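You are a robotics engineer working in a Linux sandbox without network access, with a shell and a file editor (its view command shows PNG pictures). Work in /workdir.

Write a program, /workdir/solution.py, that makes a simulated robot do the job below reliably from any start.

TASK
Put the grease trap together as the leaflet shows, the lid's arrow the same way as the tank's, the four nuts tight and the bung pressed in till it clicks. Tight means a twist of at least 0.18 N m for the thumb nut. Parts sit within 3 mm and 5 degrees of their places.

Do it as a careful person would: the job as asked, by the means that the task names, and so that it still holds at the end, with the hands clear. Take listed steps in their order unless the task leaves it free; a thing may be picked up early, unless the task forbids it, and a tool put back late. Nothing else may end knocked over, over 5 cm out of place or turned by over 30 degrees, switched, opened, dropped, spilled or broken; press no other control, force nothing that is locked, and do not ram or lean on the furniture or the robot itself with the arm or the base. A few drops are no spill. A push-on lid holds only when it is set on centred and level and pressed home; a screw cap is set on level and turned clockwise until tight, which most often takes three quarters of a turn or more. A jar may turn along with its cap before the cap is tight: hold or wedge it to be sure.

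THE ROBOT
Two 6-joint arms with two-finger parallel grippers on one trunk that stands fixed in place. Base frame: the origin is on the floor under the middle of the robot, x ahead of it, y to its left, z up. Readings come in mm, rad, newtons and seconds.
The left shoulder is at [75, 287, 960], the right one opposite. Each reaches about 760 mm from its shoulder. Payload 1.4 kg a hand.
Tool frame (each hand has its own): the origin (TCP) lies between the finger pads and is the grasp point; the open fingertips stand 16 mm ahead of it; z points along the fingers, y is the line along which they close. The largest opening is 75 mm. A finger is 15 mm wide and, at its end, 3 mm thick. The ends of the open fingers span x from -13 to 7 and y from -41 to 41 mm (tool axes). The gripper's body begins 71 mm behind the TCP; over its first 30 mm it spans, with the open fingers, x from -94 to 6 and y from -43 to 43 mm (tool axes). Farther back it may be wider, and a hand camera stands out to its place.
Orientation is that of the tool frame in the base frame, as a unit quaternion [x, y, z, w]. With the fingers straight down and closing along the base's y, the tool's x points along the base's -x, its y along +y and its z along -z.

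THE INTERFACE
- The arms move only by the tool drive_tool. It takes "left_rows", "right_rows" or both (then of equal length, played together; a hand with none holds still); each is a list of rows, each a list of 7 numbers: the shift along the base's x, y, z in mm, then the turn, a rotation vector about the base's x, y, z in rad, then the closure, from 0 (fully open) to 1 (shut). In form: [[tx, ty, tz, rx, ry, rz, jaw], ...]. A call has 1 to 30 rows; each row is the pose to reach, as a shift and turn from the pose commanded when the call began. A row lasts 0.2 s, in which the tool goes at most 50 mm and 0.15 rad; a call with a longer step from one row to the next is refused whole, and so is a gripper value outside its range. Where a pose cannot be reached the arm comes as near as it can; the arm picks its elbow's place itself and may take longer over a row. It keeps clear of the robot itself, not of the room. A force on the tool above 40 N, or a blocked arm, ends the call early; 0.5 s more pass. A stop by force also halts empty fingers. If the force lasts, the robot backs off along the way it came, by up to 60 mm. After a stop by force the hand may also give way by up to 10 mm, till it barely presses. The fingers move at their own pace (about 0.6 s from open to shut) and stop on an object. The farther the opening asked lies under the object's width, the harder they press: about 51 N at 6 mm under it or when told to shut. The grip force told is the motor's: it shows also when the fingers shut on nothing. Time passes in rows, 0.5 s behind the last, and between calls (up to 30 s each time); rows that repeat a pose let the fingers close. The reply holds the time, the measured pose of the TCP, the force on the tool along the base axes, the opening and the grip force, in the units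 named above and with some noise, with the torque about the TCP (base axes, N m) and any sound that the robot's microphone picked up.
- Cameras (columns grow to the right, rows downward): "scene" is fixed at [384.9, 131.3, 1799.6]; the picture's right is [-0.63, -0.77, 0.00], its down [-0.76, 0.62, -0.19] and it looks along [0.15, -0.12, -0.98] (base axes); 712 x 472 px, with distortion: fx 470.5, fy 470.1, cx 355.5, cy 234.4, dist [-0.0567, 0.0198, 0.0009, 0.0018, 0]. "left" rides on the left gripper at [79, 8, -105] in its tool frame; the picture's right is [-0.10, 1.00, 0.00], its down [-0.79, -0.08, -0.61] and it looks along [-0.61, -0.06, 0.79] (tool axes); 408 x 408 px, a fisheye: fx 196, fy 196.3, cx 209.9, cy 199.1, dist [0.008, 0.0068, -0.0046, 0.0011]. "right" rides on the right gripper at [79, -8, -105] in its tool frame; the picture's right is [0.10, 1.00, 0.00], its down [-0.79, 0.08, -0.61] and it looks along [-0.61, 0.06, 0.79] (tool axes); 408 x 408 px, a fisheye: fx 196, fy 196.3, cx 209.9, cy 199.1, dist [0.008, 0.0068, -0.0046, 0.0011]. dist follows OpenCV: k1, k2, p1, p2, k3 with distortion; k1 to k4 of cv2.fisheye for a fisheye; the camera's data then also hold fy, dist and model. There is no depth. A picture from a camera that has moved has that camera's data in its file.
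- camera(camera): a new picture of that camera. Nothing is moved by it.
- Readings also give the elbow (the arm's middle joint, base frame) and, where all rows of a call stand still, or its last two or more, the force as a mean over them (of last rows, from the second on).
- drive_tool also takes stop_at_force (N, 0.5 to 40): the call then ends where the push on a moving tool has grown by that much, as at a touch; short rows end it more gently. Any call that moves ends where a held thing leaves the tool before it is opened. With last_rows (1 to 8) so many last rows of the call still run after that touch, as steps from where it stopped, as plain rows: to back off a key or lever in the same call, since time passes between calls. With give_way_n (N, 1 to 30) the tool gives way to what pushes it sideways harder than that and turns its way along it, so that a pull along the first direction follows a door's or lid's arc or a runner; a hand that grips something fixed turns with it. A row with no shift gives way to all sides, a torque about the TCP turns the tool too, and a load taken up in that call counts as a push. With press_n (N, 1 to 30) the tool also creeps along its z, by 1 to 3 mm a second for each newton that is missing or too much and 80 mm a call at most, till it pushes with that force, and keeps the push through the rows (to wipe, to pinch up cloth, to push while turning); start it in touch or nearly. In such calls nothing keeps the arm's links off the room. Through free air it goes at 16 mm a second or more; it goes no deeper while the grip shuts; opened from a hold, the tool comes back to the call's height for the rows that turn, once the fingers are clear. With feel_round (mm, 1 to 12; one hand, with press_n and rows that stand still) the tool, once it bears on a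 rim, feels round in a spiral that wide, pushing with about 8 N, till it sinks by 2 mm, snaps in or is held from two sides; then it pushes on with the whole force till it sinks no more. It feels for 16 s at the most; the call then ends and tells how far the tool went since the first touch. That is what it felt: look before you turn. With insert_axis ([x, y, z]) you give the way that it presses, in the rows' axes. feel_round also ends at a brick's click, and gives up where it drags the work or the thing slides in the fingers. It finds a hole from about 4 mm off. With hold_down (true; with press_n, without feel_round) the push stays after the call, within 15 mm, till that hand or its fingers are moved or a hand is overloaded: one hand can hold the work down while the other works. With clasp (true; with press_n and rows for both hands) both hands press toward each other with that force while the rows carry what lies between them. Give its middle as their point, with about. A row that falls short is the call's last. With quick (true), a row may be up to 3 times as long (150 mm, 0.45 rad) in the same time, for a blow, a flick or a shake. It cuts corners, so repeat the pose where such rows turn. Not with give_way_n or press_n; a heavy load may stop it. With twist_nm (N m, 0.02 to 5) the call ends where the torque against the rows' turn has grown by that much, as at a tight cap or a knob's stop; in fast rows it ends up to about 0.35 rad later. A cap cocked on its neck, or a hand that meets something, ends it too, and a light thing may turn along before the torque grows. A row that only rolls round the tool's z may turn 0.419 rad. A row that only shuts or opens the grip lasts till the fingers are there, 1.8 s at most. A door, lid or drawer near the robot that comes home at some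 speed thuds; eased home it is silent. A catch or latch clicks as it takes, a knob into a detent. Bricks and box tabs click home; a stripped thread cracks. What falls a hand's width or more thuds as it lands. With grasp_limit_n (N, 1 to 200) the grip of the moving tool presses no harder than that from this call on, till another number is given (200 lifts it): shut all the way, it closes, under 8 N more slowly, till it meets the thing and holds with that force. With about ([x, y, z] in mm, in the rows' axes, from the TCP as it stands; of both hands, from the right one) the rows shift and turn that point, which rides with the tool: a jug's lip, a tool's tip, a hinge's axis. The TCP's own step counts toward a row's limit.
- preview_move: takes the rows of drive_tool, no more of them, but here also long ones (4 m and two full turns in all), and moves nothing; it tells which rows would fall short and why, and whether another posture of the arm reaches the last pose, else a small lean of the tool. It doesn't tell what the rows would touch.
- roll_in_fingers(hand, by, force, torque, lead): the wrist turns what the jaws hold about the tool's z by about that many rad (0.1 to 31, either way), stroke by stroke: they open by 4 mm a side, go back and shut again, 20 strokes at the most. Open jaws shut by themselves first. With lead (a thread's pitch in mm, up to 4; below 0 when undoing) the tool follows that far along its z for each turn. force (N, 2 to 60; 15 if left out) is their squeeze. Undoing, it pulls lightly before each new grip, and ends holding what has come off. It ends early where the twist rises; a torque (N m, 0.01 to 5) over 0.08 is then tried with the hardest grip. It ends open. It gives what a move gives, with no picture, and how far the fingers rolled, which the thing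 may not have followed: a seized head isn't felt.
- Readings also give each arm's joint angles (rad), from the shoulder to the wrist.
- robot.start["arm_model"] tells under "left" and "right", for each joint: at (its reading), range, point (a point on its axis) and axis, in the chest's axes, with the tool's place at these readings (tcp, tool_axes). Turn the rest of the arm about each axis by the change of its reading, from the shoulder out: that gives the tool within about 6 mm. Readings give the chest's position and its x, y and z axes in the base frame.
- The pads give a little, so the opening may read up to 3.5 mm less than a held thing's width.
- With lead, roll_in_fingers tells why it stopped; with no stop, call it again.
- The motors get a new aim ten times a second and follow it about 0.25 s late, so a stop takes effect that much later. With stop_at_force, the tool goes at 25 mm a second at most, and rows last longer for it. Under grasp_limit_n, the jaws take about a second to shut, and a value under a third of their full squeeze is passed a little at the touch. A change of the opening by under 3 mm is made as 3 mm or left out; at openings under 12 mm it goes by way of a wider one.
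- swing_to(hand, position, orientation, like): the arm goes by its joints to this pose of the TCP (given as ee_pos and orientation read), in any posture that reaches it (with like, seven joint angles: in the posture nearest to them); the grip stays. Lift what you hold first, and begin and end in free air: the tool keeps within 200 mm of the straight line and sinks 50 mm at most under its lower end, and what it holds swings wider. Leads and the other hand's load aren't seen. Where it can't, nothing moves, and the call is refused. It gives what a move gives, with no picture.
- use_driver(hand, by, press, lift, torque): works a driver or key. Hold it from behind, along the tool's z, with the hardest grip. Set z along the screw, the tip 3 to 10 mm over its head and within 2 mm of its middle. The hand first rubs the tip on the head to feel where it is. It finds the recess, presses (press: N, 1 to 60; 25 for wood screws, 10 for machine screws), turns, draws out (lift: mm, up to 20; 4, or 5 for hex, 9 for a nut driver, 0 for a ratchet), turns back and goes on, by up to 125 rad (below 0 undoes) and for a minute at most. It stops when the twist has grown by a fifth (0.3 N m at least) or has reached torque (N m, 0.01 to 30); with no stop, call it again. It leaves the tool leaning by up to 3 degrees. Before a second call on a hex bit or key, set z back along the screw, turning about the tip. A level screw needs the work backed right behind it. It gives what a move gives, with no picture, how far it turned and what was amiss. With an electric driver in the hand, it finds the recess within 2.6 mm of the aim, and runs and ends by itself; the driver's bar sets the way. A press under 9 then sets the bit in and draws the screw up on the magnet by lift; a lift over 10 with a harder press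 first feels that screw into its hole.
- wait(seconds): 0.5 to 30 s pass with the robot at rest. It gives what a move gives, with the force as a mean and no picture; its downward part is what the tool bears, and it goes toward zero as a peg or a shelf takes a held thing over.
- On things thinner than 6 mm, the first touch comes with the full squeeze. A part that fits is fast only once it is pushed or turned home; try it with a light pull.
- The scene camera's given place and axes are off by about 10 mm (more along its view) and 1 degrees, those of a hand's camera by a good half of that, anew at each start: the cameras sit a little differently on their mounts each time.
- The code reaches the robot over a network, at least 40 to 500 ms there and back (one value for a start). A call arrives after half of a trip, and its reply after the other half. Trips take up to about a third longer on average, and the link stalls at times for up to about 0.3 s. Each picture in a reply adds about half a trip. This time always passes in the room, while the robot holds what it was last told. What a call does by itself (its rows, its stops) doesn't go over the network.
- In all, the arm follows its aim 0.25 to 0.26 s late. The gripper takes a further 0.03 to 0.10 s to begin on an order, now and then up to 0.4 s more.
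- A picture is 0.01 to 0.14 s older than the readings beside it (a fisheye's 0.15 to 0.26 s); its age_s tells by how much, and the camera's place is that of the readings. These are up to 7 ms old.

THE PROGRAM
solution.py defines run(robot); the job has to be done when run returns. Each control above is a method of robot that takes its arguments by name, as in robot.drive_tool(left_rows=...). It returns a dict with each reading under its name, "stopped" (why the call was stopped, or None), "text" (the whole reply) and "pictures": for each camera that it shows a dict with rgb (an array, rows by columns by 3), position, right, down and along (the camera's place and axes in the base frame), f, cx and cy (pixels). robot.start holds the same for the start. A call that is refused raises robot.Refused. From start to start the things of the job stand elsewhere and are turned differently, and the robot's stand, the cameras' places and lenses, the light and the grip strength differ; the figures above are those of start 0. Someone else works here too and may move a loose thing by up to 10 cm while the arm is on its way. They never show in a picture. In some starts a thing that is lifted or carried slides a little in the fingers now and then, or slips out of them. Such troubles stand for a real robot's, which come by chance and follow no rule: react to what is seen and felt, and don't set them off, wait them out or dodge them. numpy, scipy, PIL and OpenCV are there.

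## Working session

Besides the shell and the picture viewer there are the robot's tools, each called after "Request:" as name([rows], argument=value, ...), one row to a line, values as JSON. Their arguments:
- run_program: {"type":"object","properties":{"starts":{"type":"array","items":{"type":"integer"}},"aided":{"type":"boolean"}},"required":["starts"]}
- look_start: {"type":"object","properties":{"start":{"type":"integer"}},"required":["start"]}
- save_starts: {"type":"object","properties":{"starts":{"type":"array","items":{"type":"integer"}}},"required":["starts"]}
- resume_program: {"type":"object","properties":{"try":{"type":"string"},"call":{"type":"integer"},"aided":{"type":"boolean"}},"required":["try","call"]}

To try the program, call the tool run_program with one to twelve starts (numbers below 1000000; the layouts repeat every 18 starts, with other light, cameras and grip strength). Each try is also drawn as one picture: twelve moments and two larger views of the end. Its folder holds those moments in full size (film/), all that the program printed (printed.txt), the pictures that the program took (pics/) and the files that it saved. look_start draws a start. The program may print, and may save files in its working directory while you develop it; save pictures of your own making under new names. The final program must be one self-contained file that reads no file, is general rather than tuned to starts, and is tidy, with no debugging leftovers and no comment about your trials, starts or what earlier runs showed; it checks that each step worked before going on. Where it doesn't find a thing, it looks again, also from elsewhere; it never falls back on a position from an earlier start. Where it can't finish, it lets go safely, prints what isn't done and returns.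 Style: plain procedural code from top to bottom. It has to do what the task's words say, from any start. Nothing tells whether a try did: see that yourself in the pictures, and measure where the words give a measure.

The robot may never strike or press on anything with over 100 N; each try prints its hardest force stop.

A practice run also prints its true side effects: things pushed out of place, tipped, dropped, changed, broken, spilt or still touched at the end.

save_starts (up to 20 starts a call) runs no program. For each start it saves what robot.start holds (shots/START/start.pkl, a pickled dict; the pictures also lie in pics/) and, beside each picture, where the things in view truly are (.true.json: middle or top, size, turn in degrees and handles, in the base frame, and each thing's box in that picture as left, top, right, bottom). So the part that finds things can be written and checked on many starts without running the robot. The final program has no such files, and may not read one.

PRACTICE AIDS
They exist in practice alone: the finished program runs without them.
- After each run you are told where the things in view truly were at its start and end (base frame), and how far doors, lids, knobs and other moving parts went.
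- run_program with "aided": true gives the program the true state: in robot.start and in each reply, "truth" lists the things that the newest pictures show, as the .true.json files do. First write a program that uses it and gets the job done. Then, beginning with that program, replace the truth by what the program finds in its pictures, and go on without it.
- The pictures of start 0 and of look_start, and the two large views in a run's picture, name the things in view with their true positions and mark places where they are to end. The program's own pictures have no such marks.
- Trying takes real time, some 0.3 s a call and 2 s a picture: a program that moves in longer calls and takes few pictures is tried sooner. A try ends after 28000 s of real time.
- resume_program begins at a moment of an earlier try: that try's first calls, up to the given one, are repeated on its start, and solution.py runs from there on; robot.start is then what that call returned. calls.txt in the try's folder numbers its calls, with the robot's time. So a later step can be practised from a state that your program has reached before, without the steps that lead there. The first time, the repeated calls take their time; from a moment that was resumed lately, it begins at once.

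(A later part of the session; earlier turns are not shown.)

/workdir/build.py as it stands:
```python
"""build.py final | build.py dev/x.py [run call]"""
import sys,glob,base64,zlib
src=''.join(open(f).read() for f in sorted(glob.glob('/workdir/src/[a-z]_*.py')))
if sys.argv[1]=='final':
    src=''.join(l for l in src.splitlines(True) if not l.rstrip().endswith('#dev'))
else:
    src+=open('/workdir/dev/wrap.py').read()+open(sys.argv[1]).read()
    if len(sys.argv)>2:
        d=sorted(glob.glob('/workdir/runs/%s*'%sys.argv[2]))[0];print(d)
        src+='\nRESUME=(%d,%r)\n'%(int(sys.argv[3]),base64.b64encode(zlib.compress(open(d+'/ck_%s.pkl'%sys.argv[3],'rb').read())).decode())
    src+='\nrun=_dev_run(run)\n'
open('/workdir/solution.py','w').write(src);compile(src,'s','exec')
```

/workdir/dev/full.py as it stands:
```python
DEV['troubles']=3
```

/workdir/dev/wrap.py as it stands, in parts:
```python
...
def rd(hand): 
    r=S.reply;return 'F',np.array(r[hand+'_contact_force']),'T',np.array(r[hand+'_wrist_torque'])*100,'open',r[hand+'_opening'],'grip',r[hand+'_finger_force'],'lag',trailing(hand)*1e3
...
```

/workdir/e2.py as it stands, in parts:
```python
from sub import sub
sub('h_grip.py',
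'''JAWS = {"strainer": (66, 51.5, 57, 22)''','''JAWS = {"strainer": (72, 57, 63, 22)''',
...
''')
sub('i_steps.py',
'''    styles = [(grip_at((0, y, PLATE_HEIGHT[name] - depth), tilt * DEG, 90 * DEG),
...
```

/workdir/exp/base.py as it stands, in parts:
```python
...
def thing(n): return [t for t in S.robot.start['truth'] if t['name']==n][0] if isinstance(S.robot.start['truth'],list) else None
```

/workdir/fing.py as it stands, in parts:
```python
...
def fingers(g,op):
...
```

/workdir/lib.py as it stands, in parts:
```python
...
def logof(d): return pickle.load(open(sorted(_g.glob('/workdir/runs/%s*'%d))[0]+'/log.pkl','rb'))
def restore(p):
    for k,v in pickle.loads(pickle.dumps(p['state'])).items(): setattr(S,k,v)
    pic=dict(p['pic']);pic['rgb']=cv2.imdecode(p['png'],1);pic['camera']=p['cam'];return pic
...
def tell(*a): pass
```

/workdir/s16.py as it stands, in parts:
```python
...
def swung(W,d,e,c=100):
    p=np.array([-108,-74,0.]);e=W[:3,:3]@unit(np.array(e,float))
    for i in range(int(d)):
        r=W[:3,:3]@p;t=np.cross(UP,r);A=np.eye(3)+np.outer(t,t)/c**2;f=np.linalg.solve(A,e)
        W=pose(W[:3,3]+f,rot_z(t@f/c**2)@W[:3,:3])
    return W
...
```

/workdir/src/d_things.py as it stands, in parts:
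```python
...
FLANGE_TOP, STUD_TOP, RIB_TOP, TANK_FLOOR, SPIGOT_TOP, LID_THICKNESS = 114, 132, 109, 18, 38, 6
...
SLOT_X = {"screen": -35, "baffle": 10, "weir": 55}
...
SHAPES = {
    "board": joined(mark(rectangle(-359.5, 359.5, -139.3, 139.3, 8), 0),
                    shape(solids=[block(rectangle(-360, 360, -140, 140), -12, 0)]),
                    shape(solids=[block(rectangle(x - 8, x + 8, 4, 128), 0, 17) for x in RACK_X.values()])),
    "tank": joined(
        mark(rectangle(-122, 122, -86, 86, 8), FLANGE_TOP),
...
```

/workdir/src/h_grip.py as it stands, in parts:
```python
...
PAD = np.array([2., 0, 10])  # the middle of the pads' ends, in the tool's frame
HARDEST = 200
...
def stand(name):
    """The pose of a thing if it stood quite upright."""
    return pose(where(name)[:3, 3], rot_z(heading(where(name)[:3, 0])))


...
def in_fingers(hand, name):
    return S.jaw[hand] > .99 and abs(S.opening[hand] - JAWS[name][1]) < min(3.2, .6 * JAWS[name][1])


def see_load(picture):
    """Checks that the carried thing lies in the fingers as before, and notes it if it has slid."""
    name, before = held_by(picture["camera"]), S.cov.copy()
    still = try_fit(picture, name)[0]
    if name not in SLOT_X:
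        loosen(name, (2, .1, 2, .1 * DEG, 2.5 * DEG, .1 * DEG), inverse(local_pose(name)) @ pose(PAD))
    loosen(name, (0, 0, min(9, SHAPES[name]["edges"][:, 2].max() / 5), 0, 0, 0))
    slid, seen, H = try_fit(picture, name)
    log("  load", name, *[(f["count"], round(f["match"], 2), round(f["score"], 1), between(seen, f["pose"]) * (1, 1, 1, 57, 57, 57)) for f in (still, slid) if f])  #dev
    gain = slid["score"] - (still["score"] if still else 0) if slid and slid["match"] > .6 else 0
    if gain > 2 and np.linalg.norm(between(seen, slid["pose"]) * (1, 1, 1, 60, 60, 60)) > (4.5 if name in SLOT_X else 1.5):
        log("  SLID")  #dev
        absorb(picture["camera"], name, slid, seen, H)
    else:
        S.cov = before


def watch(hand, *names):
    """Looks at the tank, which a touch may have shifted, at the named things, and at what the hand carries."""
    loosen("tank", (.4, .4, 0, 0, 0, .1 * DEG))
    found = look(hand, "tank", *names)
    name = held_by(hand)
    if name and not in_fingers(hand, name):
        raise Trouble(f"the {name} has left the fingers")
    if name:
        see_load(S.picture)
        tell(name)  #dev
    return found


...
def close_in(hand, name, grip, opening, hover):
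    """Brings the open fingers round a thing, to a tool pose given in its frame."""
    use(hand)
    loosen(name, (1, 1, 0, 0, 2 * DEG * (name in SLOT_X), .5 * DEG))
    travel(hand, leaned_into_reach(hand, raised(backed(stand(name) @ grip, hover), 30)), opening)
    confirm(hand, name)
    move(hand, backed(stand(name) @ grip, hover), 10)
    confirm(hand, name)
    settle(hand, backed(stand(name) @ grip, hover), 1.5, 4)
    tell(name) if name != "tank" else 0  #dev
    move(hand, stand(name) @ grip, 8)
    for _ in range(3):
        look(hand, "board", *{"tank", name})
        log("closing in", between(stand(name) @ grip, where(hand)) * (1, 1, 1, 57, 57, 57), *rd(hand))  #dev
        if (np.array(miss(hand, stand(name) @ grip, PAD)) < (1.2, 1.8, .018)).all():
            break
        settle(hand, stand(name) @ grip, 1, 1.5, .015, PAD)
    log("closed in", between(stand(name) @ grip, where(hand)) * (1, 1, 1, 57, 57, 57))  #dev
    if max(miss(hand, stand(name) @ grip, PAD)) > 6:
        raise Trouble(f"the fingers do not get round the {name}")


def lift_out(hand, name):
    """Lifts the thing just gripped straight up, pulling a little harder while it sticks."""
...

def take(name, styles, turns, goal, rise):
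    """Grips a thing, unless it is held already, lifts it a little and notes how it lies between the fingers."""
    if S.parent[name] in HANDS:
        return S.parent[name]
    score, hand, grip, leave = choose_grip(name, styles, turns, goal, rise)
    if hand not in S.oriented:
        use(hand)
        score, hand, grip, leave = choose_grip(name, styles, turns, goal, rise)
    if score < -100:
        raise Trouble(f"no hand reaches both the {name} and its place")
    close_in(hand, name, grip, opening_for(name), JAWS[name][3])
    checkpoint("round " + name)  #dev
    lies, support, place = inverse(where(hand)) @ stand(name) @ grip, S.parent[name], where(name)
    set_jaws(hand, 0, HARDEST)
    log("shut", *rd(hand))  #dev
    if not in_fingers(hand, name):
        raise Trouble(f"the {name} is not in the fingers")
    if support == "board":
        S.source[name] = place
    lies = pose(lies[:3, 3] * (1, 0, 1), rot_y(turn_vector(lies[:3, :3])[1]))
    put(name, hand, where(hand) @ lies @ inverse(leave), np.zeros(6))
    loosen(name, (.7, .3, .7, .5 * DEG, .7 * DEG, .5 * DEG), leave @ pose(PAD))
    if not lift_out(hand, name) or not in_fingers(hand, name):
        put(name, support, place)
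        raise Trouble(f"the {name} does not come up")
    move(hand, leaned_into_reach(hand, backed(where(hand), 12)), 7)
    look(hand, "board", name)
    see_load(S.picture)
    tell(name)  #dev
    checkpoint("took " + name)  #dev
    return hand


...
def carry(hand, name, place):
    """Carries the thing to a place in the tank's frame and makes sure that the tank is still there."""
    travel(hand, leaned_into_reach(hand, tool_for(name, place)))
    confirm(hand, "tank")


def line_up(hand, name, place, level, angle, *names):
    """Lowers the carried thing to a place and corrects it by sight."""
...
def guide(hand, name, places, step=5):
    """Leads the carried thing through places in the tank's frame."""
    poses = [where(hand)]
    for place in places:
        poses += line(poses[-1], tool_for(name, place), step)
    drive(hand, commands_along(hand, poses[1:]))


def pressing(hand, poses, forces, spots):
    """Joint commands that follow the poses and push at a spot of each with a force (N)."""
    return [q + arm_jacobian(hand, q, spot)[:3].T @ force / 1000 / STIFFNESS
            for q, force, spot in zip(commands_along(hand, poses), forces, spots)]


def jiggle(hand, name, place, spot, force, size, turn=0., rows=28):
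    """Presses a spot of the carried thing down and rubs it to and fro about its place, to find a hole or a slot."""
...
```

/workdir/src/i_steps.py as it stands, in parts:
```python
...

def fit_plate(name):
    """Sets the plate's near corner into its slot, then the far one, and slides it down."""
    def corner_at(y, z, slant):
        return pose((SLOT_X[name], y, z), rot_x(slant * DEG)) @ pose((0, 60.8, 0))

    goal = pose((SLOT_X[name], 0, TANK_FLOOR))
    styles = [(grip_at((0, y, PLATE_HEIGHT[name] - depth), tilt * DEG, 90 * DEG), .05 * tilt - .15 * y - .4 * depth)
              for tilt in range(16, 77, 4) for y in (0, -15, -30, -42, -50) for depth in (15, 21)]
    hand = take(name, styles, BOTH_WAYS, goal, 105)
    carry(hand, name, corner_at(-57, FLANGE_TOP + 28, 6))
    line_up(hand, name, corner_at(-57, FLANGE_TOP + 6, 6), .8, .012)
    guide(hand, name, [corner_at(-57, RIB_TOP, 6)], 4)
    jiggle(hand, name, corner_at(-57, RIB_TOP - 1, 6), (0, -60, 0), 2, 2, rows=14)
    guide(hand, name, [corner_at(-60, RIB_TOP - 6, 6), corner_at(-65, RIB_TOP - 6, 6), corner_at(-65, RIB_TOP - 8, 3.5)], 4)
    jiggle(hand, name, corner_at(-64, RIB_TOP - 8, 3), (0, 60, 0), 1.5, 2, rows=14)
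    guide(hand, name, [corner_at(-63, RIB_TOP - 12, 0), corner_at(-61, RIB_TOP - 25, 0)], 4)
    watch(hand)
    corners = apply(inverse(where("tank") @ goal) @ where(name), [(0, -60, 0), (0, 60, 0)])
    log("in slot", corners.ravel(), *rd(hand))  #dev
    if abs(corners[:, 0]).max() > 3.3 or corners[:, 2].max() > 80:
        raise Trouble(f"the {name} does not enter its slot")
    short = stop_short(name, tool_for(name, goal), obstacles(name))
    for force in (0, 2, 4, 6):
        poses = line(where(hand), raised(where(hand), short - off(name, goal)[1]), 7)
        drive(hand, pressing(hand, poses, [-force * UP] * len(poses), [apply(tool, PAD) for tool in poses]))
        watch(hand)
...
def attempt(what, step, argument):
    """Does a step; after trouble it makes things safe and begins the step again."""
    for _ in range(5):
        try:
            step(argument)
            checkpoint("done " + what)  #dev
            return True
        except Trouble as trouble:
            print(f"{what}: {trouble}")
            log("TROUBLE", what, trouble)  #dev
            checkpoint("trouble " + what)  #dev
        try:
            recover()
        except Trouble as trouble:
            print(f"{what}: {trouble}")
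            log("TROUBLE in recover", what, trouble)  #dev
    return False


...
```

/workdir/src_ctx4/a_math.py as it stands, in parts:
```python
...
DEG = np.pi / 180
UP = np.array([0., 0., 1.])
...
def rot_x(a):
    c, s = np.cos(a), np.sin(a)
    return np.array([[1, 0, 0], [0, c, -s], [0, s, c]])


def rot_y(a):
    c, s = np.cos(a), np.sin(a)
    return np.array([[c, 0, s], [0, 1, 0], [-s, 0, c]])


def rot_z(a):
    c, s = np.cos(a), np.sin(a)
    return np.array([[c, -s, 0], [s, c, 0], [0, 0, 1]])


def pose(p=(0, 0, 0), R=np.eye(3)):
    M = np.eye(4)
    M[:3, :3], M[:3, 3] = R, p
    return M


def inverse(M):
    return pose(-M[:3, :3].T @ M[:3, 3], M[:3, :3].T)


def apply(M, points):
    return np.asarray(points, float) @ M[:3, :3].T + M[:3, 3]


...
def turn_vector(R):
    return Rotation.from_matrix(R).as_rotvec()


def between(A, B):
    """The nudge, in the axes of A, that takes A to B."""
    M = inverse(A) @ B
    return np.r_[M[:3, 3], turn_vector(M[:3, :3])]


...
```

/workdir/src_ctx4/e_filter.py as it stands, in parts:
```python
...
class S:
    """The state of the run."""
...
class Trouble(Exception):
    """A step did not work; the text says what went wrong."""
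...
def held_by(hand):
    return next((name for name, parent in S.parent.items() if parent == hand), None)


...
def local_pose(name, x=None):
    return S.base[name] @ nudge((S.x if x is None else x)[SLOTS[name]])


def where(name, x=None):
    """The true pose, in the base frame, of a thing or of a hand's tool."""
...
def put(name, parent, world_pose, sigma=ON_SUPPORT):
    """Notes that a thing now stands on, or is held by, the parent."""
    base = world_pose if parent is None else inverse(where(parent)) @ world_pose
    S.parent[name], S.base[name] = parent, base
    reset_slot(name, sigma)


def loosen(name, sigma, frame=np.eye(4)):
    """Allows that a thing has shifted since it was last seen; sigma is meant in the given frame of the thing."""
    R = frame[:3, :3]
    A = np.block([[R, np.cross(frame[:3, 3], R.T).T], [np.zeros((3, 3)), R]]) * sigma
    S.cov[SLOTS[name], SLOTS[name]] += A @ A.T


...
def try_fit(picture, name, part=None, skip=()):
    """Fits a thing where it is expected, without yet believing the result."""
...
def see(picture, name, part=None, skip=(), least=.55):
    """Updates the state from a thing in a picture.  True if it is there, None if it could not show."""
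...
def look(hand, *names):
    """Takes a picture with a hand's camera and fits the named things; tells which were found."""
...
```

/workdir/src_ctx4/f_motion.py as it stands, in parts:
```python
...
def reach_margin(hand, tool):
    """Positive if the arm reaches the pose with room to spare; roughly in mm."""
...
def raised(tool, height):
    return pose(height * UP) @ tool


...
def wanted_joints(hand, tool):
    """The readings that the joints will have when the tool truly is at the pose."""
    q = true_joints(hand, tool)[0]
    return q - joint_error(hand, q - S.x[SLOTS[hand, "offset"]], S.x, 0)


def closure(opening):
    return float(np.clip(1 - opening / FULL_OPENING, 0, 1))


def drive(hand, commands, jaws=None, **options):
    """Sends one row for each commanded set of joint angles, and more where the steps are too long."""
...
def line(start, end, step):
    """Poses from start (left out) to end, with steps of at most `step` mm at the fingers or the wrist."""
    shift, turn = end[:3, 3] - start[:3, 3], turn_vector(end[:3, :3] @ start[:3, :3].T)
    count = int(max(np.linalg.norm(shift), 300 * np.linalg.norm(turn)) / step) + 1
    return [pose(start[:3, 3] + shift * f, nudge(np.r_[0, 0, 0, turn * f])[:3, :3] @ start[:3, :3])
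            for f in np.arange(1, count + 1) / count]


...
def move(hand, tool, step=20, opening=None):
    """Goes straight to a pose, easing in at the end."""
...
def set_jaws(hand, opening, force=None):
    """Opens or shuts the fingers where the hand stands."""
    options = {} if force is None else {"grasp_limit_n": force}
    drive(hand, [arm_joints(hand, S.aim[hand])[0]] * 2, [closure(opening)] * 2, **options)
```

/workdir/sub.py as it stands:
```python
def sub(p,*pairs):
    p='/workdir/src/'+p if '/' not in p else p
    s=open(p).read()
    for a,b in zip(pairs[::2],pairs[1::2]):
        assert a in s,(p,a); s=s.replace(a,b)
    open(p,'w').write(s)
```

```bash
cd /workdir && cp -r src src_ctx5 && python3 - <<'E'
from sub import sub
sub('h_grip.py','''    """Checks that the carried thing lies in the fingers as before, and notes it if it has slid."""
    name, before = held_by(picture["camera"]), S.cov.copy()
    still = try_fit(picture, name)[0]
    if name not in SLOT_X:
        loosen(name, (2, .1, 2, .1 * DEG, 2.5 * DEG, .1 * DEG), inverse(local_pose(name)) @ pose(PAD))
    loosen(name, (0, 0, min(9, SHAPES[name]["edges"][:, 2].max() / 5), 0, 0, 0))
''','''    """Checks that the carried thing lies in the fingers as before, and notes it if it has slid or swung."""
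    name, before = held_by(picture["camera"]), S.cov.copy()
    still, pads = try_fit(picture, name)[0], inverse(local_pose(name)) @ pose(PAD)
    lever, shift = np.hypot(*pads[:2, 3]), .7 if name in SLOT_X else 2
    loosen(name, (shift, .1, shift, .1 * DEG, (2.5 + lever / 15) * DEG, .1 * DEG), pads)
    loosen(name, (0, 0, min(7, SHAPES[name]["edges"][:, 2].max() / 5) / (1 + lever / 7), 0, 0, 0))
''','''    if gain > 2 and np.linalg.norm(between(seen, slid["pose"]) * (1, 1, 1, 60, 60, 60)) > (4.5 if name in SLOT_X else 1.5):''','''    if gain > 1.5 and np.linalg.norm(between(seen, slid["pose"]) * (1, 1, 1, 60, 60, 60)) > 1.5 + (name in SLOT_X):''')
E
cat > s33.py <<'E'
from lib import *
import sys
HH=dict(screen=45,baffle=46,weir=36)
def corners(M): return apply(M,[(0,-60.8,0),(0,60.8,0)])
msg=[]
def log(*a): msg.append(a[0])
for run in sys.argv[1:]:
    L=logof(run);first={}
    for p in L['pics']:
        if p['cam']=='scene': continue
        pic=restore(p);hand=p['cam'];name=held_by(hand)
        if name not in SLOT_X: continue
        if name not in first: first[name]=local_pose(name)
        t=[t for t in p['truth'] or [] if name in t['name']];k=[t for t in p['truth'] or [] if 'tank' in t['name']]
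        if not t or not k: continue
        t,k=t[0],k[0];W=pose(k['centre'][:2]+[752],rot_z(k['yaw']*DEG));c=apply(inverse(W),t['centre'])+(0,0,1)
        if abs(c[0]-SLOT_X[name])>20: continue
        loosen('tank',(.4,.4,0,0,0,.1*DEG));see(pic,'tank')
        M=inverse(where('tank'))@where(name)
        if corners(M)[:,2].min()<113: continue
        T=pose(c,rot_x(t['tilt']*DEG))@pose((0,0,-HH[name]))
        put(name,hand,where(hand)@first[name],(.3,.5,.5,.3*DEG,.3*DEG,.3*DEG))
        del msg[:]
        see_load(pic);first[name]=local_pose(name)
        M=inverse(where('tank'))@where(name)
        print(run,p['n'],name,(corners(M)-corners(T))[:,1:].ravel().round(1),msg[1:])
E
python3 s33.py 033_start1 033_start14 029_start6 028_start6 016_start11 2>&1 | sed 's/  */ /g' | awk '{printf "%s | ", $0; if (NR%2==0) print ""}'
```

```text
 load screen (117, np.float64(0.83), np.float64(29.1), array([-0. , -0.26, -0.9 , -0.23, 0.27, 0.1 ])) (114, np.float64(0.83), np.float64(29.2), array([-0.15, -4.18, -3.07, -3.4 , 0.36, 0. ])) | 033_start1 22 screen [6.4 0.8 6. 7.5] [] | 
 load screen (117, np.float64(0.81), np.float64(25.4), array([-0.08, -0.25, -0.9 , -0.18, 0.12, 0.27])) (115, np.float64(0.81), np.float64(27.6), array([-0.2 , -3.62, -2.76, -2.95, 0.21, 0.16])) |  SLID | 
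033_start1 23 screen [2.7 0.9 2.7 1.3] [] |  load screen (115, np.float64(0.8), np.float64(25.3), array([-0.09, 0.03, -0.27, 0.02, 0.04, 0.06])) (123, np.float64(0.8), np.float64(25.3), array([ 0.17, 2.74, -1.58, 2.52, -0.21, 0.11])) | 
033_start1 25 screen [ 2.5 -0.2 2.4 0.9] [] |  load screen (115, np.float64(0.81), np.float64(26.6), array([-0.15, 0.09, -0.2 , 0.03, 0.1 , 0.04])) (117, np.float64(0.8), np.float64(26.5), array([-0.12, 0.75, -0.13, 0.36, 0.13, 0.06])) | 
033_start1 30 screen [2.4 1.2 2.4 1.2] [] |  load screen (115, np.float64(0.83), np.float64(30.8), array([-0.13, 0.11, -0.13, -0.09, 0.27, -0.13])) (115, np.float64(0.81), np.float64(28.1), array([-0.12, 0.14, -0.42, -0.12, 0.28, -0.13])) | 
033_start1 34 screen [2. 1.3 2. 1.2] [] |  load screen (115, np.float64(0.81), np.float64(28.2), array([-0.12, 0.05, -0.27, -0.02, 0.24, -0.12])) (116, np.float64(0.8), np.float64(28.1), array([-0.13, 0.12, -0.4 , -0.14, 0.28, -0.12])) | 
033_start1 38 screen [2.1 0.6 2.1 2. ] [] |  load screen (116, np.float64(0.84), np.float64(29.6), array([-0.15, -0.21, -1.12, 0.19, 0.13, -0.01])) (117, np.float64(0.84), np.float64(31.3), array([-0.08, 0.37, -1.37, 0.18, 0.12, 0.01])) | 
033_start1 47 screen [ 4.6 -0.3 4.5 2.6] [] |  load screen (116, np.float64(0.84), np.float64(29.7), array([-0.11, -0.2 , -1.11, 0.15, 0.18, -0.07])) (117, np.float64(0.84), np.float64(31.4), array([-0.05, 0.26, -1.41, 0.08, 0.17, -0.05])) | 
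033_start1 48 screen [ 4.7 -0.4 4.6 2.5] [] |  load screen (117, np.float64(0.79), np.float64(25.4), array([-0.2 , -0.06, -0.65, 0.01, 0.13, 0.09])) (117, np.float64(0.79), np.float64(26.0), array([-0.18, -0.25, -1.04, -0.37, 0.15, 0.08])) | 
033_start1 50 screen [2.9 0.8 2.8 2.5] [] |  load screen (117, np.float64(0.75), np.float64(24.4), array([-0.02, -0.13, -0.81, -0.03, 0.18, -0.08])) (114, np.float64(0.77), np.float64(26.2), array([ 0.03, -0.98, -1.83, -0.88, 0.14, -0.12])) | 
033_start1 54 screen [ 3.8 -0.4 3.7 3.1] [] |  load screen (109, np.float64(0.86), np.float64(30.5), array([-0.05, 0.29, 0.62, -0.08, 0.09, 0.16])) (109, np.float64(0.86), np.float64(31.1), array([-0.04, 1.36, 1.32, 0.71, 0.09, 0.19])) | 
033_start14 30 screen [-1.5 0.1 -1.4 -0.8] [] |  load screen (109, np.float64(0.86), np.float64(30.7), array([-0.05, 0.29, 0.61, -0.08, 0.09, 0.16])) (109, np.float64(0.86), np.float64(31.0), array([-0.04, 1.34, 1.29, 0.7 , 0.09, 0.19])) | 
033_start14 31 screen [-1.4 0.1 -1.4 -0.8] [] |  load screen (110, np.float64(0.84), np.float64(29.5), array([ 0.01, 0.25, 0.51, -0.1 , 0.02, 0.18])) (109, np.float64(0.84), np.float64(29.0), array([-0.01, 0.92, 1. , 0.44, 0.08, 0.21])) | 
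033_start14 33 screen [-1.2 0. -1.1 -1.1] [] |  load screen (110, np.float64(0.86), np.float64(30.6), array([-0.01, 0.28, 0.6 , -0.12, 0.02, 0.17])) (109, np.float64(0.85), np.float64(30.4), array([-0.03, 0.94, 1.09, 0.42, 0.08, 0.2 ])) | 
033_start14 35 screen [-1.9 -1.2 -1.9 -1.6] [] |  load baffle (136, np.float64(0.8), np.float64(37.1), array([ 0.16, 0.88, 0.45, -0.05, 0.08, 0.15])) (135, np.float64(0.79), np.float64(37.1), array([0.16, 1.14, 0.94, 0.58, 0.04, 0.14])) | 
033_start14 71 baffle [ 3. -0.7 3. -0.8] [] |  load baffle (136, np.float64(0.8), np.float64(37.0), array([ 0.17, 0.92, 0.42, -0.04, 0.08, 0.12])) (135, np.float64(0.8), np.float64(37.3), array([0.2 , 1.23, 0.94, 0.71, 0.02, 0.1 ])) | 
033_start14 72 baffle [2.4 0.7 2.4 0.5] [] |  load baffle (136, np.float64(0.8), np.float64(37.0), array([ 0.16, 0.85, 0.44, -0.05, 0.07, 0.14])) (135, np.float64(0.8), np.float64(37.4), array([0.17, 1.11, 0.98, 0.57, 0.02, 0.13])) | 
033_start14 74 baffle [ 2.6 -0.5 2.7 -1. ] [] |  load baffle (135, np.float64(0.79), np.float64(35.5), array([ 0.24, 0.95, 0.45, -0.04, 0.06, 0.08])) (135, np.float64(0.79), np.float64(36.3), array([0.24, 1.27, 0.94, 0.62, 0.02, 0.08])) | 
033_start14 76 baffle [ 2.7 -0.5 2.7 -0.5] [] |  load baffle (135, np.float64(0.8), np.float64(36.3), array([ 0.21, 0.8 , 0.41, -0.06, 0.04, 0.09])) (135, np.float64(0.79), np.float64(35.9), array([ 0.21, 1.05, 0.94, 0.56, -0. , 0.09])) | 
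033_start14 85 baffle [ 2.6 -0.6 2.6 -0.7] [] |  load baffle (135, np.float64(0.79), np.float64(36.1), array([ 0.21, 0.87, 0.34, -0.04, 0.03, 0.1 ])) (135, np.float64(0.79), np.float64(36.0), array([ 0.22, 1.11, 0.89, 0.6 , -0.01, 0.08])) | 
033_start14 86 baffle [ 2.4 -0.7 2.4 -0.8] [] |  load baffle (136, np.float64(0.79), np.float64(35.7), array([ 0.24, 0.93, 0.35, -0.01, 0.05, 0.04])) (135, np.float64(0.79), np.float64(36.1), array([0.24, 1.34, 0.73, 0.65, 0.01, 0.05])) | 
033_start14 88 baffle [ 3.1 -0.8 3.1 -0.7] [] |  load baffle (135, np.float64(0.79), np.float64(35.3), array([ 0.23, 0.91, 0.42, -0.03, 0.05, 0.06])) (135, np.float64(0.79), np.float64(36.1), array([ 0.24, 1.3 , 0.96, 0.77, -0.01, 0.06])) | 
033_start14 90 baffle [ 2.4 -0.3 2.5 -1. ] [] |  load screen (136, np.float64(0.85), np.float64(37.3), array([ 0.02, 0.79, -0.11, 0.23, 0.1 , -0.14])) (128, np.float64(0.85), np.float64(36.6), array([ 0.08, 0.22, 0.63, -0.14, 0.11, -0.17])) | 
029_start6 72 screen [1.9 0.5 1.9 0.6] [] |  load screen (136, np.float64(0.85), np.float64(37.9), array([ 0.03, 0.89, -0.11, 0.26, 0.09, -0.14])) (128, np.float64(0.85), np.float64(37.5), array([ 0.07, 0.29, 0.72, -0.1 , 0.12, -0.17])) | 
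029_start6 73 screen [1.8 0.4 1.8 0.6] [] |  load screen (137, np.float64(0.84), np.float64(34.4), array([ 0.04, -1.4 , -0.15, -0.23, 0.17, -0.14])) (129, np.float64(0.84), np.float64(34.8), array([ 0.07, -2.64, -0.7 , -2.14, 0.07, -0.11])) | 
029_start6 75 screen [ 0.6 0.4 0.7 -0. ] [] |  load screen (128, np.float64(0.84), np.float64(33.8), array([-0.06, 0.43, 0.32, -0.14, 0.2 , -0.15])) (128, np.float64(0.83), np.float64(34.0), array([-0.01, 0.22, 0.7 , -0.15, 0.18, -0.16])) | 
029_start6 80 screen [ 1.2 -0.5 1.2 -0.5] [] |  load screen (128, np.float64(0.83), np.float64(33.1), array([-0.04, 0.4 , 0.33, -0.14, 0.18, -0.15])) (136, np.float64(0.83), np.float64(34.2), array([ 0.04, 0.85, 0.44, 0.58, 0.13, -0.19])) | 
029_start6 85 screen [ 1.4 -0.3 1.3 1.3] [] |  load screen (136, np.float64(0.83), np.float64(33.4), array([-0.1 , 0.91, -0.07, 0.26, 0.21, -0.16])) (128, np.float64(0.83), np.float64(34.4), array([-0.01, 0.13, 0.9 , -0.23, 0.24, -0.22])) | 
029_start6 90 screen [ 1.4 -0.7 1.3 0.6] [] |  load baffle (135, np.float64(0.85), np.float64(39.1), array([-0.47, 0.84, 0.11, 0.23, 0.12, 0.26])) (135, np.float64(0.85), np.float64(39.8), array([-0.44, 0.82, 1.13, 0.76, 0.15, 0.26])) | 
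029_start6 118 baffle [ 1.9 -0.4 1.8 0.8] [] |  load baffle (135, np.float64(0.85), np.float64(38.6), array([-0.48, 0.85, 0.12, 0.23, 0.14, 0.24])) (134, np.float64(0.85), np.float64(39.3), array([-0.46, 0.82, 1.16, 0.77, 0.17, 0.24])) | 
029_start6 119 baffle [ 1.9 -0.5 1.8 0.6] [] |  load baffle (135, np.float64(0.85), np.float64(37.4), array([-0.38, 1.16, 0.15, 0.33, 0.11, 0.18])) (134, np.float64(0.85), np.float64(39.1), array([-0.36, 1.16, 1.6 , 1.1 , 0.16, 0.19])) | 
029_start6 121 baffle [ 1.3 -0. 1.3 -0.3] [] |  load baffle (135, np.float64(0.86), np.float64(37.7), array([-0.44, 1.15, 0.14, 0.3 , 0.14, 0.19])) (134, np.float64(0.86), np.float64(39.2), array([-0.43, 1.11, 1.48, 1. , 0.21, 0.19])) | 
029_start6 124 baffle [ 0.7 -0.4 0.8 -0.8] [] |  load weir (107, np.float64(0.83), np.float64(30.1), array([-0.08, 0.16, -0.35, 0.44, -0.09, 0.06])) (108, np.float64(0.83), np.float64(31.8), array([-0.07, 0.28, 0.26, 0.9 , -0.08, 0.05])) | 
029_start6 150 weir [ 3.1 -0.8 3. 0.5] [] |  load weir (107, np.float64(0.82), np.float64(30.3), array([-0.06, 0.2 , -0.38, 0.49, -0.1 , 0.03])) (109, np.float64(0.82), np.float64(32.2), array([-0.05, 0.35, 0.25, 0.97, -0.09, 0.01])) | 
029_start6 151 weir [ 3.2 -0.9 3.1 0.3] [] |  load weir (107, np.float64(0.86), np.float64(32.8), array([ 0.05, 0.14, -0.26, 0.37, -0.11, -0.07])) (108, np.float64(0.86), np.float64(33.7), array([ 0.05, 0.21, 0.32, 0.77, -0.1 , -0.07])) | 
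029_start6 153 weir [ 3.8 -1.2 3.7 0.5] [] |  load weir (108, np.float64(0.85), np.float64(31.9), array([ 0. , 0.22, -0.36, 0.48, -0.08, -0.04])) (108, np.float64(0.85), np.float64(33.1), array([-0.01, 0.36, 0.25, 0.93, -0.07, -0.03])) | 
029_start6 158 weir [ 3.8 -0.5 3.7 1.3] [] |  load weir (108, np.float64(0.85), np.float64(32.0), array([ 0.02, 0.18, -0.35, 0.47, -0.09, -0.06])) (108, np.float64(0.85), np.float64(33.2), array([ 0.02, 0.32, 0.27, 0.94, -0.1 , -0.04])) | 
029_start6 159 weir [ 3.9 -0.6 3.8 1.1] [] |  load weir (107, np.float64(0.86), np.float64(33.0), array([ 0.08, 0.07, -0.23, 0.33, -0.11, -0.1 ])) (108, np.float64(0.86), np.float64(33.8), array([ 0.1 , 0.01, 0.3 , 0.54, -0.09, -0.12])) | 
029_start6 161 weir [ 3.9 -0.1 3.8 1. ] [] |  load weir (107, np.float64(0.85), np.float64(32.5), array([ 0.03, -0.12, 0.06, 0.05, -0.11, -0.03])) (108, np.float64(0.85), np.float64(32.8), array([ 0.03, 0.38, 0.35, 1. , -0.11, -0.04])) | 
029_start6 166 weir [ 3.4 -1.2 3.2 0.5] [] |  load screen (129, np.float64(0.8), np.float64(23.2), array([-0.09, 1.97, 1.02, -0.19, 0.13, -0.28])) (128, np.float64(0.79), np.float64(28.6), array([-0.06, 2.3 , 2.66, 1.35, 0.18, -0.27])) | 
 SLID | 028_start6 72 screen [1.7 0.3 1.3 3.9] [] | 
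 load screen (128, np.float64(0.79), np.float64(29.7), array([-0.06, 0.17, -0.09, -0.02, 0.08, -0.16])) (128, np.float64(0.8), np.float64(30.3), array([-0.08, 0.28, -0.35, -0.13, 0.06, -0.15])) | 028_start6 73 screen [1.5 0.3 1.2 3.7] [] | 
 load screen (128, np.float64(0.82), np.float64(29.2), array([ 0.02, -1.47, -0.55, 0.01, 0. , -0.16])) (129, np.float64(0.82), np.float64(32.0), array([-0.01, -2.15, -1.94, -1.88, 0.04, -0.18])) |  SLID | 
028_start6 75 screen [ 0. -0.3 0.1 -0.9] [] |  load screen (128, np.float64(0.76), np.float64(25.0), array([-0.15, 0.62, 0.23, -0.09, 0.1 , -0.04])) (128, np.float64(0.82), np.float64(29.1), array([-0.13, 3.78, 2.56, 2.68, 0.13, -0.15])) | 
 SLID | 028_start6 80 screen [4.1 0.5 3.4 5.3] [] | 
 load screen (128, np.float64(0.82), np.float64(31.5), array([-0.02, -0.66, -0.44, 0.05, -0.11, 0. ])) (128, np.float64(0.82), np.float64(31.0), array([-0.06, -1.02, -1.41, -1.19, -0.05, -0. ])) | 028_start6 84 screen [3.1 0.3 2.5 4.6] [] | 
 load screen (127, np.float64(0.83), np.float64(31.7), array([-0.05, -0.87, -0.28, -0.08, 0.02, 0.03])) (128, np.float64(0.82), np.float64(32.4), array([-0.07, -1.33, -1.35, -1.44, -0.01, 0.02])) | 028_start6 89 screen [2.7 0.5 2.3 4. ] [] | 
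 load screen (128, np.float64(0.84), np.float64(32.3), array([-0.06, -0.79, -0.28, -0.08, 0.01, 0.04])) (127, np.float64(0.83), np.float64(32.6), array([-0.06, -1.2 , -1.31, -1.33, -0.04, 0.03])) | 028_start6 90 screen [2.7 0.4 2.3 3.8] [] | 
 load screen (128, np.float64(0.82), np.float64(30.7), array([-0.04, -0.68, -0.38, -0. , -0.06, 0.02])) (127, np.float64(0.83), np.float64(32.2), array([-0.05, -1.02, -1.4 , -1.2 , -0.06, -0. ])) | 028_start6 95 screen [3. 1.3 2.4 5. ] [] | 
 load screen (127, np.float64(0.79), np.float64(26.0), array([-0.05, -1.2 , -0.3 , -0.09, -0.06, 0.02])) (129, np.float64(0.82), np.float64(30.2), array([-0.07, -2.82, -1.36, -2.96, -0.02, 0.03])) |  SLID | 
028_start6 102 screen [2.2 0.7 2. 2.3] [] |  load screen (129, np.float64(0.82), np.float64(30.9), array([-0.03, 0.05, -0.08, -0.08, 0.02, -0.04])) (129, np.float64(0.81), np.float64(30.4), array([-0.02, 0.04, -0.51, -0.44, -0.04, -0.03])) | 
028_start6 103 screen [2.1 0.6 1.9 2.1] [] |  load screen (128, np.float64(0.82), np.float64(26.0), array([-0.02, 1.72, 0.54, -0.09, 0.08, -0.12])) (127, np.float64(0.81), np.float64(28.9), array([ 0.03, 2.42, 1.59, 1.44, 0.11, -0.19])) | 
 SLID | 028_start6 110 screen [4.7 0.9 3.7 6.1] [] | 
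 load screen (126, np.float64(0.8), np.float64(27.4), array([-0.03, 0.16, -0.09, -0.04, 0.03, -0.07])) (128, np.float64(0.82), np.float64(30.0), array([-0.03, -1.98, -2.23, -1.99, -0.09, 0.04])) |  SLID | 
028_start6 114 screen [ 2.5 0.4 2.6 -0.1] [] |  load screen (129, np.float64(0.79), np.float64(28.0), array([ 0.06, -0.01, -0.06, -0.05, -0.09, 0.05])) (128, np.float64(0.78), np.float64(27.2), array([ 0.06, -0.12, -0.36, -0.43, -0.09, 0.02])) | 
028_start6 119 screen [ 2.2 0.6 2.4 -0.3] [] |  load screen (129, np.float64(0.81), np.float64(29.9), array([-0.03, -0.1 , -0.07, -0.07, -0. , 0.06])) (128, np.float64(0.81), np.float64(29.6), array([-0.01, -0.25, -0.51, -0.6 , -0.02, 0.02])) | 
028_start6 126 screen [2.3 0.5 2.2 1. ] [] |  load screen (129, np.float64(0.81), np.float64(29.7), array([-0.04, -0.1 , -0.06, -0.07, -0. , 0.06])) (128, np.float64(0.81), np.float64(29.4), array([-0.04, -0.24, -0.48, -0.57, -0.02, 0.04])) | 
028_start6 127 screen [2.3 0.3 2.2 0.7] [] |  load screen (129, np.float64(0.78), np.float64(26.1), array([ 0.05, -0.25, -0.14, -0.03, -0.09, 0.05])) (132, np.float64(0.81), np.float64(29.8), array([ 0.04, -4. , -2.79, -3.43, -0.13, 0.2 ])) | 
 SLID | 028_start6 129 screen [-1.5 0.4 -0.3 -7.1] [] | 
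 load screen (130, np.float64(0.8), np.float64(28.7), array([ 0.02, 0.58, -0.01, 0.03, -0.17, 0.19])) (129, np.float64(0.83), np.float64(31.5), array([-0.02, 3.35, 2.13, 2.41, -0.07, 0.07])) |  SLID | 
028_start6 133 screen [ 2. 0.1 2.2 -0.9] [] |  load screen (129, np.float64(0.82), np.float64(31.3), array([ 0.07, 0.16, -0.11, 0. , -0.01, -0.07])) (129, np.float64(0.82), np.float64(31.1), array([ 0.06, 0.23, -0.28, -0.1 , -0. , -0.06])) | 
028_start6 138 screen [ 1.9 1.2 2.3 -0.8] [] |  load screen (129, np.float64(0.81), np.float64(29.0), array([-0.05, 0.3 , -0.01, -0.03, 0.02, 0.03])) (129, np.float64(0.81), np.float64(29.1), array([-0.04, 0.43, -0.1 , -0. , 0.04, 0.01])) | 
028_start6 142 screen [ 1.4 1. 1.9 -1.7] [] |  load screen (129, np.float64(0.83), np.float64(32.0), array([-0.06, 0.24, -0.12, 0.01, 0.03, 0.01])) (129, np.float64(0.83), np.float64(32.1), array([-0.06, 0.32, -0.27, -0.06, 0.03, 0.02])) | 
028_start6 147 screen [ 1.9 1.5 2.4 -1.2] [] |  load screen (129, np.float64(0.83), np.float64(32.6), array([-0.02, 0.22, -0.11, 0.01, 0.01, 0.01])) (129, np.float64(0.83), np.float64(32.5), array([-0.03, 0.32, -0.25, -0.02, 0.02, 0.02])) | 
028_start6 148 screen [ 1.9 1.2 2.4 -1.5] [] |  load screen (129, np.float64(0.82), np.float64(31.3), array([ 0.09, 0.24, -0.08, 0.02, -0.01, -0.07])) (129, np.float64(0.82), np.float64(30.9), array([ 0.06, 0.31, -0.13, 0.01, 0.01, -0.05])) | 
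028_start6 150 screen [ 1.9 -0.2 2.1 -1.2] [] |  load screen (129, np.float64(0.8), np.float64(28.9), array([ 0.01, 0.25, -0.12, 0.01, -0. , -0.01])) (129, np.float64(0.8), np.float64(28.8), array([ 0. , 0.4 , -0.27, 0.02, -0.01, -0.02])) | 
028_start6 154 screen [ 0.9 0.9 1.4 -1.5] [] |  load screen (132, np.float64(0.72), np.float64(17.7), array([ 0.25, -0.48, -0.36, -0.01, 0.41, -0.03])) (131, np.float64(0.74), np.float64(21.5), array([ 0.12, 1.79, -5.8 , 1.2 , 0.18, 0.03])) | 
 SLID | 016_start11 19 screen [ 5. 9.9 4.6 14.1] [] | 
 load screen (131, np.float64(0.75), np.float64(20.7), array([-0.02, -0.81, -0.24, -0.05, 0.13, -0.33])) (123, np.float64(0.81), np.float64(25.1), array([-0.09, 2.49, -7.5 , 2.35, -0.15, -0.41])) |  SLID | 
016_start11 21 screen [12.6 -2.1 11.2 11.2] [] |  load screen (124, np.float64(0.77), np.float64(23.0), array([-0.03, -0.41, -0.17, 0.36, -0.2 , 0. ])) (130, np.float64(0.77), np.float64(24.8), array([-0.06, -5.46, 0.6 , -3.17, -0.06, -0.01])) | 
 SLID | 016_start11 25 screen [ 9.9 -1.4 9.1 9.4] [] | 
 load screen (129, np.float64(0.81), np.float64(27.2), array([-0.59, 1.08, 0.01, 0.43, 0.49, -0.25])) (127, np.float64(0.82), np.float64(28.7), array([-0.67, 1.6 , 0.95, 0.99, 0.6 , -0.31])) | 016_start11 30 screen [10.3 -0.8 9. 10.6] [] | 
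 load screen (129, np.float64(0.78), np.float64(22.5), array([-0.54, -1.23, -0.01, -0.45, 0.45, -0.16])) (131, np.float64(0.78), np.float64(25.5), array([-0.52, -1.63, -0.89, -0.94, 0.37, -0.09])) | 016_start11 35 screen [10.1 -0.7 9. 10.9] [] | 
 load baffle (133, np.float64(0.78), np.float64(26.5), array([-0.53, -1.24, -0.92, 0.4 , 0.49, 0.12])) (126, np.float64(0.83), np.float64(35.0), array([-0.78, 1.69, -8.72, 1.43, 0.21, 0.29])) |  SLID | 
016_start11 60 baffle [ 2. -0.9 1.8 1. ] [] |  load baffle (127, np.float64(0.83), np.float64(36.2), array([-0.5 , 0.51, -0.03, 0.19, 0.11, 0.17])) (126, np.float64(0.84), np.float64(36.9), array([-0.45, 0.64, 0.15, 0.32, 0.12, 0.11])) | 
016_start11 62 baffle [1.2 0. 1.1 1.3] [] |  load baffle (127, np.float64(0.82), np.float64(35.5), array([-0.47, 0.2 , 0.01, 0.05, 0.06, 0.21])) (126, np.float64(0.81), np.float64(34.4), array([-0.49, 0.16, 0.12, 0.08, 0.08, 0.21])) | 
016_start11 64 baffle [ 1.4 -0.4 1.2 1.6] [] |  load weir (114, np.float64(0.85), np.float64(37.4), array([-0.06, 0.48, -0.01, 0.23, -0.05, -0.11])) (113, np.float64(0.85), np.float64(37.4), array([-0.07, 0.57, 0.42, 0.43, -0.03, -0.1 ])) | 
016_start11 87 weir [ 0.9 -1.2 0.8 -0.3] [] |  load weir (112, np.float64(0.85), np.float64(36.9), array([-0.14, 0.45, 0.01, 0.23, -0.07, -0.03])) (113, np.float64(0.85), np.float64(37.6), array([-0.14, 0.54, 0.73, 0.5 , -0.04, -0.04])) | 
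016_start11 89 weir [ 1. -1.2 0.9 -0.2] [] |  load weir (112, np.float64(0.86), np.float64(37.1), array([-0.11, 0.43, 0.04, 0.18, -0.08, -0.05])) (113, np.float64(0.85), np.float64(37.1), array([-0.09, 0.45, 0.83, 0.43, -0.05, -0.06])) | 
016_start11 91 weir [ 0.6 -0.3 0.6 -0.3] [] | 
```

```bash
cd /workdir && python3 - <<'E'
from sub import sub
sub('h_grip.py','''def watch(hand, *names):
    """Looks at the tank, which a touch may have shifted, at the named things, and at what the hand carries."""''','''def watch(hand, *names, load=True):
    """Looks at the tank, which a touch may have shifted, at the named things, and at what the hand carries."""''',
'''    if name:
        see_load(S.picture)
        tell(name)  #dev
    return found''','''    if name and load:
        see_load(S.picture)
    tell(name) if name else 0  #dev
    return found''',
'''    log("  load", name, *[(f["count"], round(f["match"], 2), round(f["score"], 1), between(seen, f["pose"]) * (1, 1, 1, 57, 57, 57)) for f in (still, slid) if f])  #dev''',
'''    log("  load", name, *["(%d %.2f %.1f %s)" % (f["count"], f["match"], f["score"], between(seen, f["pose"]) * (1, 1, 1, 57, 57, 57)) for f in (still, slid) if f])  #dev''',
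'''    move(hand, stand(name) @ grip, 8)
    for _ in range(3):
        look(hand, "board", *{"tank", name})''','''    move(hand, stand(name) @ grip, 8)
    get_round(hand, name, grip)


def get_round(hand, name, grip):
    """Corrects by sight the pose of the open fingers round a thing."""
    for _ in range(3):
        look(hand, "board", *sorted({"tank", name}, key=lambda other: other == name))''',
'''def take(name, styles, turns, goal, rise):
    """Grips a thing, unless it is held already, lifts it a little and notes how it lies between the fingers."""
''','''def grasp(hand, name, grip, leave):
    """Shuts the fingers on a thing, notes how it lies between them and lifts it a little."""
    lies, support, place = inverse(where(hand)) @ stand(name) @ grip, S.parent[name], where(name)
    set_jaws(hand, 0, HARDEST)
    log("shut", *rd(hand))  #dev
    if not in_fingers(hand, name):
        raise Trouble(f"the {name} is not in the fingers")
    if support == "board":
        S.source[name] = place
    lies = pose(lies[:3, 3] * (1, 0, 1), rot_y(turn_vector(lies[:3, :3])[1]))
    put(name, hand, where(hand) @ lies @ inverse(leave), np.zeros(6))
    loosen(name, (.7, .3, .7, .5 * DEG, .7 * DEG, .5 * DEG), leave @ pose(PAD))
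    S.grip = leave
    if not lift_out(hand, name) or not in_fingers(hand, name):
        put(name, support, place)
        raise Trouble(f"the {name} does not come up")


def take(name, styles, turns, goal, rise):
    """Picks a thing up, unless it is held already, and tells with which hand."""
''','''    lies, support, place = inverse(where(hand)) @ stand(name) @ grip, S.parent[name], where(name)
    set_jaws(hand, 0, HARDEST)
    log("shut", *rd(hand))  #dev
    if not in_fingers(hand, name):
        raise Trouble(f"the {name} is not in the fingers")
    if support == "board":
        S.source[name] = place
    lies = pose(lies[:3, 3] * (1, 0, 1), rot_y(turn_vector(lies[:3, :3])[1]))
    put(name, hand, where(hand) @ lies @ inverse(leave), np.zeros(6))
    loosen(name, (.7, .3, .7, .5 * DEG, .7 * DEG, .5 * DEG), leave @ pose(PAD))
    if not lift_out(hand, name) or not in_fingers(hand, name):
        put(name, support, place)
        raise Trouble(f"the {name} does not come up")
    move(''','''    grasp(hand, name, grip, leave)
    move(''')
sub('i_steps.py','''def fit_plate(name):''','''def grip_anew(hand, name):
    """Stands a plate that has shifted in the fingers on an end of the tank's flange, and grips it afresh."""
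    ends = [pose((x, 0, FLANGE_TOP)) for x in (-114, 114)]
    place = max(ends, key=lambda end: reach_margin(hand, where("tank") @ end @ S.grip))
    carry(hand, name, raised(place, 30))
    line_up(hand, name, raised(place, 14), 1.5, .02)
    guide(hand, name, [place])
    poses = line(where(hand), where("tank") @ place @ S.grip, 4)
    drive(hand, pressing(hand, poses, [-3 * UP] * len(poses), [where(name)[:3, 3]] * len(poses)))
    watch(hand, load=False)
    x, y, _ = apply(inverse(where("tank")), apply(where(name), (0, 0, 20)))
    put(name, "tank", where("tank") @ pose((x, y, FLANGE_TOP)), (1, 5, .3, .2 * DEG, 1.5 * DEG, 1 * DEG))
    drive(hand, [wanted_joints(hand, where(hand))] * 4, [1, 1, closure(12), closure(12)])
    tell(name)  #dev
    try:
        get_round(hand, name, S.grip)
    finally:
        grasp(hand, name, S.grip, S.grip)


def fit_plate(name):''',
'''    carry(hand, name, corner_at(-57, FLANGE_TOP + 28, 6))
    line_up(hand, name, corner_at(-57, FLANGE_TOP + 6, 6), .8, .012)
    guide(hand, name, [corner_at(-57, RIB_TOP, 6)], 4)
    jiggle(hand, name, corner_at(-57, RIB_TOP - 1, 6), (0, -60, 0), 2, 2, rows=14)
    guide(hand, name, [corner_at(-60, RIB_TOP - 6, 6), corner_at(-65, RIB_TOP - 6, 6), corner_at(-65, RIB_TOP - 8, 3.5)], 4)
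''','''    if S.setbacks in (2, 4) or np.linalg.norm(between(S.grip, inverse(local_pose(name))) * (1, 1, 1, 57, 57, 57)) > 12:
        grip_anew(hand, name)
    carry(hand, name, corner_at(-55, FLANGE_TOP + 28, 8))
    line_up(hand, name, corner_at(-55, FLANGE_TOP + 6, 8), .8, .012)
    guide(hand, name, [corner_at(-55, RIB_TOP, 8)], 4)
    jiggle(hand, name, corner_at(-55, RIB_TOP - 1, 8), (0, -60, 0), 2, 2, rows=14)
    guide(hand, name, [corner_at(-58, RIB_TOP - 6, 8), corner_at(-65, RIB_TOP - 6, 7), corner_at(-65, RIB_TOP - 8, 3.5)], 4)
''','''RIB_TOP - 25, 0)], 4)
    watch(hand)''','''RIB_TOP - 25, 0)], 4)
    watch(hand, load=False)''','''        watch(hand)
        log("down"''','''        watch(hand, load=False)
        log("down"''','''    for _ in range(5):
        try:
            step(argument)''','''    for S.setbacks in range(6):
        try:
            step(argument)''')
E
grep -n "between(S.grip" src/i_steps.py; python3 build.py dev/full.py
```

```text
98:    if S.setbacks in (2, 4) or np.linalg.norm(between(S.grip, inverse(local_pose(name))) * (1, 1, 1, 57, 57, 57)) > 12:
```

Request:
run_program(starts=[1,6], aided=true)

```text
start 1: the program ran to its end; ended at 291 s after 168 calls; force stops 0; side effects: none; picture: runs/034_start1/film.png
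truly, at the start (base frame, mm): grease trap tank middle [463.0, 373.0, 818.0], turned -46.0 degrees; perforated screen middle [682.0, 182.0, 797.0], turned -46.0 degrees; arched baffle middle [613.0, 254.0, 798.0], turned -46.0 degrees; low weir middle [648.0, 218.0, 788.0], turned -46.0 degrees; crumb strainer middle [529.0, 137.0, 798.0], turned 44.0 degrees; outlet pipe middle [606.0, 59.0, 792.0], turned -46.0 degrees; trap lid middle [250.0, 531.0, 768.0], turned 44.0 degrees; thumb nut middle [270.0, 360.0, 761.0], turned -46.0 degrees; thumb nut middle [312.0, 317.0, 761.0], turned -46.0 degrees; thumb nut middle [354.0, 274.0, 761.0], turned -46.0 degrees; thumb nut middle [396.0, 231.0, 761.0], turned -46.0 degrees; inspection bung middle [438.0, 188.0, 765.0], turned -46.0 degrees; white parts board middle [433.0, 344.0, 754.0], turned -46.0 degrees; grease trap leaflet middle [604.0, 667.0, 873.0], turned -30.0 degrees; tart middle [200.0, 741.0, 754.0], turned -168.0 degrees
truly, at the end (base frame, mm): grease trap tank middle [463.0, 373.0, 818.0], turned -46.0 degrees; perforated screen middle [438.0, 398.0, 815.0], turned -46.0 degrees; arched baffle middle [469.0, 365.0, 816.0], turned -46.0 degrees; low weir middle [502.0, 334.0, 806.0], turned -46.0 degrees; crumb strainer middle [409.0, 423.0, 816.0], turned 133.0 degrees; outlet pipe middle [606.0, 59.0, 792.0], turned -46.0 degrees; trap lid middle [250.0, 531.0, 768.0], turned 44.0 degrees; thumb nut middle [270.0, 360.0, 761.0], turned -46.0 degrees; thumb nut middle [312.0, 317.0, 761.0], turned -46.0 degrees; thumb nut middle [354.0, 274.0, 761.0], turned -46.0 degrees; thumb nut middle [396.0, 231.0, 761.0], turned -46.0 degrees; inspection bung middle [438.0, 188.0, 765.0], turned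 -46.0 degrees; white parts board middle [433.0, 344.0, 754.0], turned -46.0 degrees
strainer: the strainer is not in the fingers
strainer: the strainer has left the fingers
strainer: the strainer was not where it was thought to be
EXC SystemExit()

start 6: the program ran to its end; ended at 618 s after 391 calls; force stops 0; side effects: gt lid is still touched; picture: runs/034_start6/film.png
truly, at the start (base frame, mm): grease trap tank middle [584.0, -67.0, 818.0], turned -95.0 degrees; perforated screen middle [583.0, -358.0, 797.0], turned -95.0 degrees; arched baffle middle [592.0, -258.0, 798.0], turned -95.0 degrees; low weir middle [588.0, -308.0, 788.0], turned -95.0 degrees; crumb strainer middle [449.0, -271.0, 798.0], turned -5.0 degrees; outlet pipe middle [440.0, -381.0, 792.0], turned -95.0 degrees; trap lid middle [564.0, 198.0, 768.0], turned -5.0 degrees; thumb nut middle [448.0, 70.0, 761.0], turned -95.0 degrees; thumb nut middle [443.0, 10.0, 761.0], turned -95.0 degrees; thumb nut middle [438.0, -50.0, 761.0], turned -95.0 degrees; thumb nut middle [433.0, -109.0, 761.0], turned -95.0 degrees; inspection bung middle [428.0, -169.0, 765.0], turned -95.0 degrees; white parts board middle [542.0, -63.0, 754.0], turned -95.0 degrees
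truly, at the end (base frame, mm): grease trap tank middle [549.0, -56.0, 818.0], turned -75.0 degrees; outlet pipe middle [571.0, -137.0, 810.0], turned -104.0 degrees; trap lid middle [550.0, -56.0, 881.0], turned -75.0 degrees; thumb nut middle [448.0, 70.0, 761.0], turned -95.0 degrees; thumb nut middle [443.0, 10.0, 761.0], turned -95.0 degrees; thumb nut middle [438.0, -50.0, 761.0], turned -95.0 degrees; thumb nut middle [433.0, -109.0, 761.0], turned -95.0 degrees; inspection bung middle [428.0, -169.0, 765.0], turned -95.0 degrees; white parts board middle [542.0, -64.0, 754.0], turned -95.0 degrees; grease trap leaflet middle [879.0, -91.0, 873.0], turned -105.0 degrees
screen: the screen does not sit in its place
far left nut: the fingers do not get round the nut 4
far left nut: the fingers do not get round the nut 4
EXC SystemExit()
```

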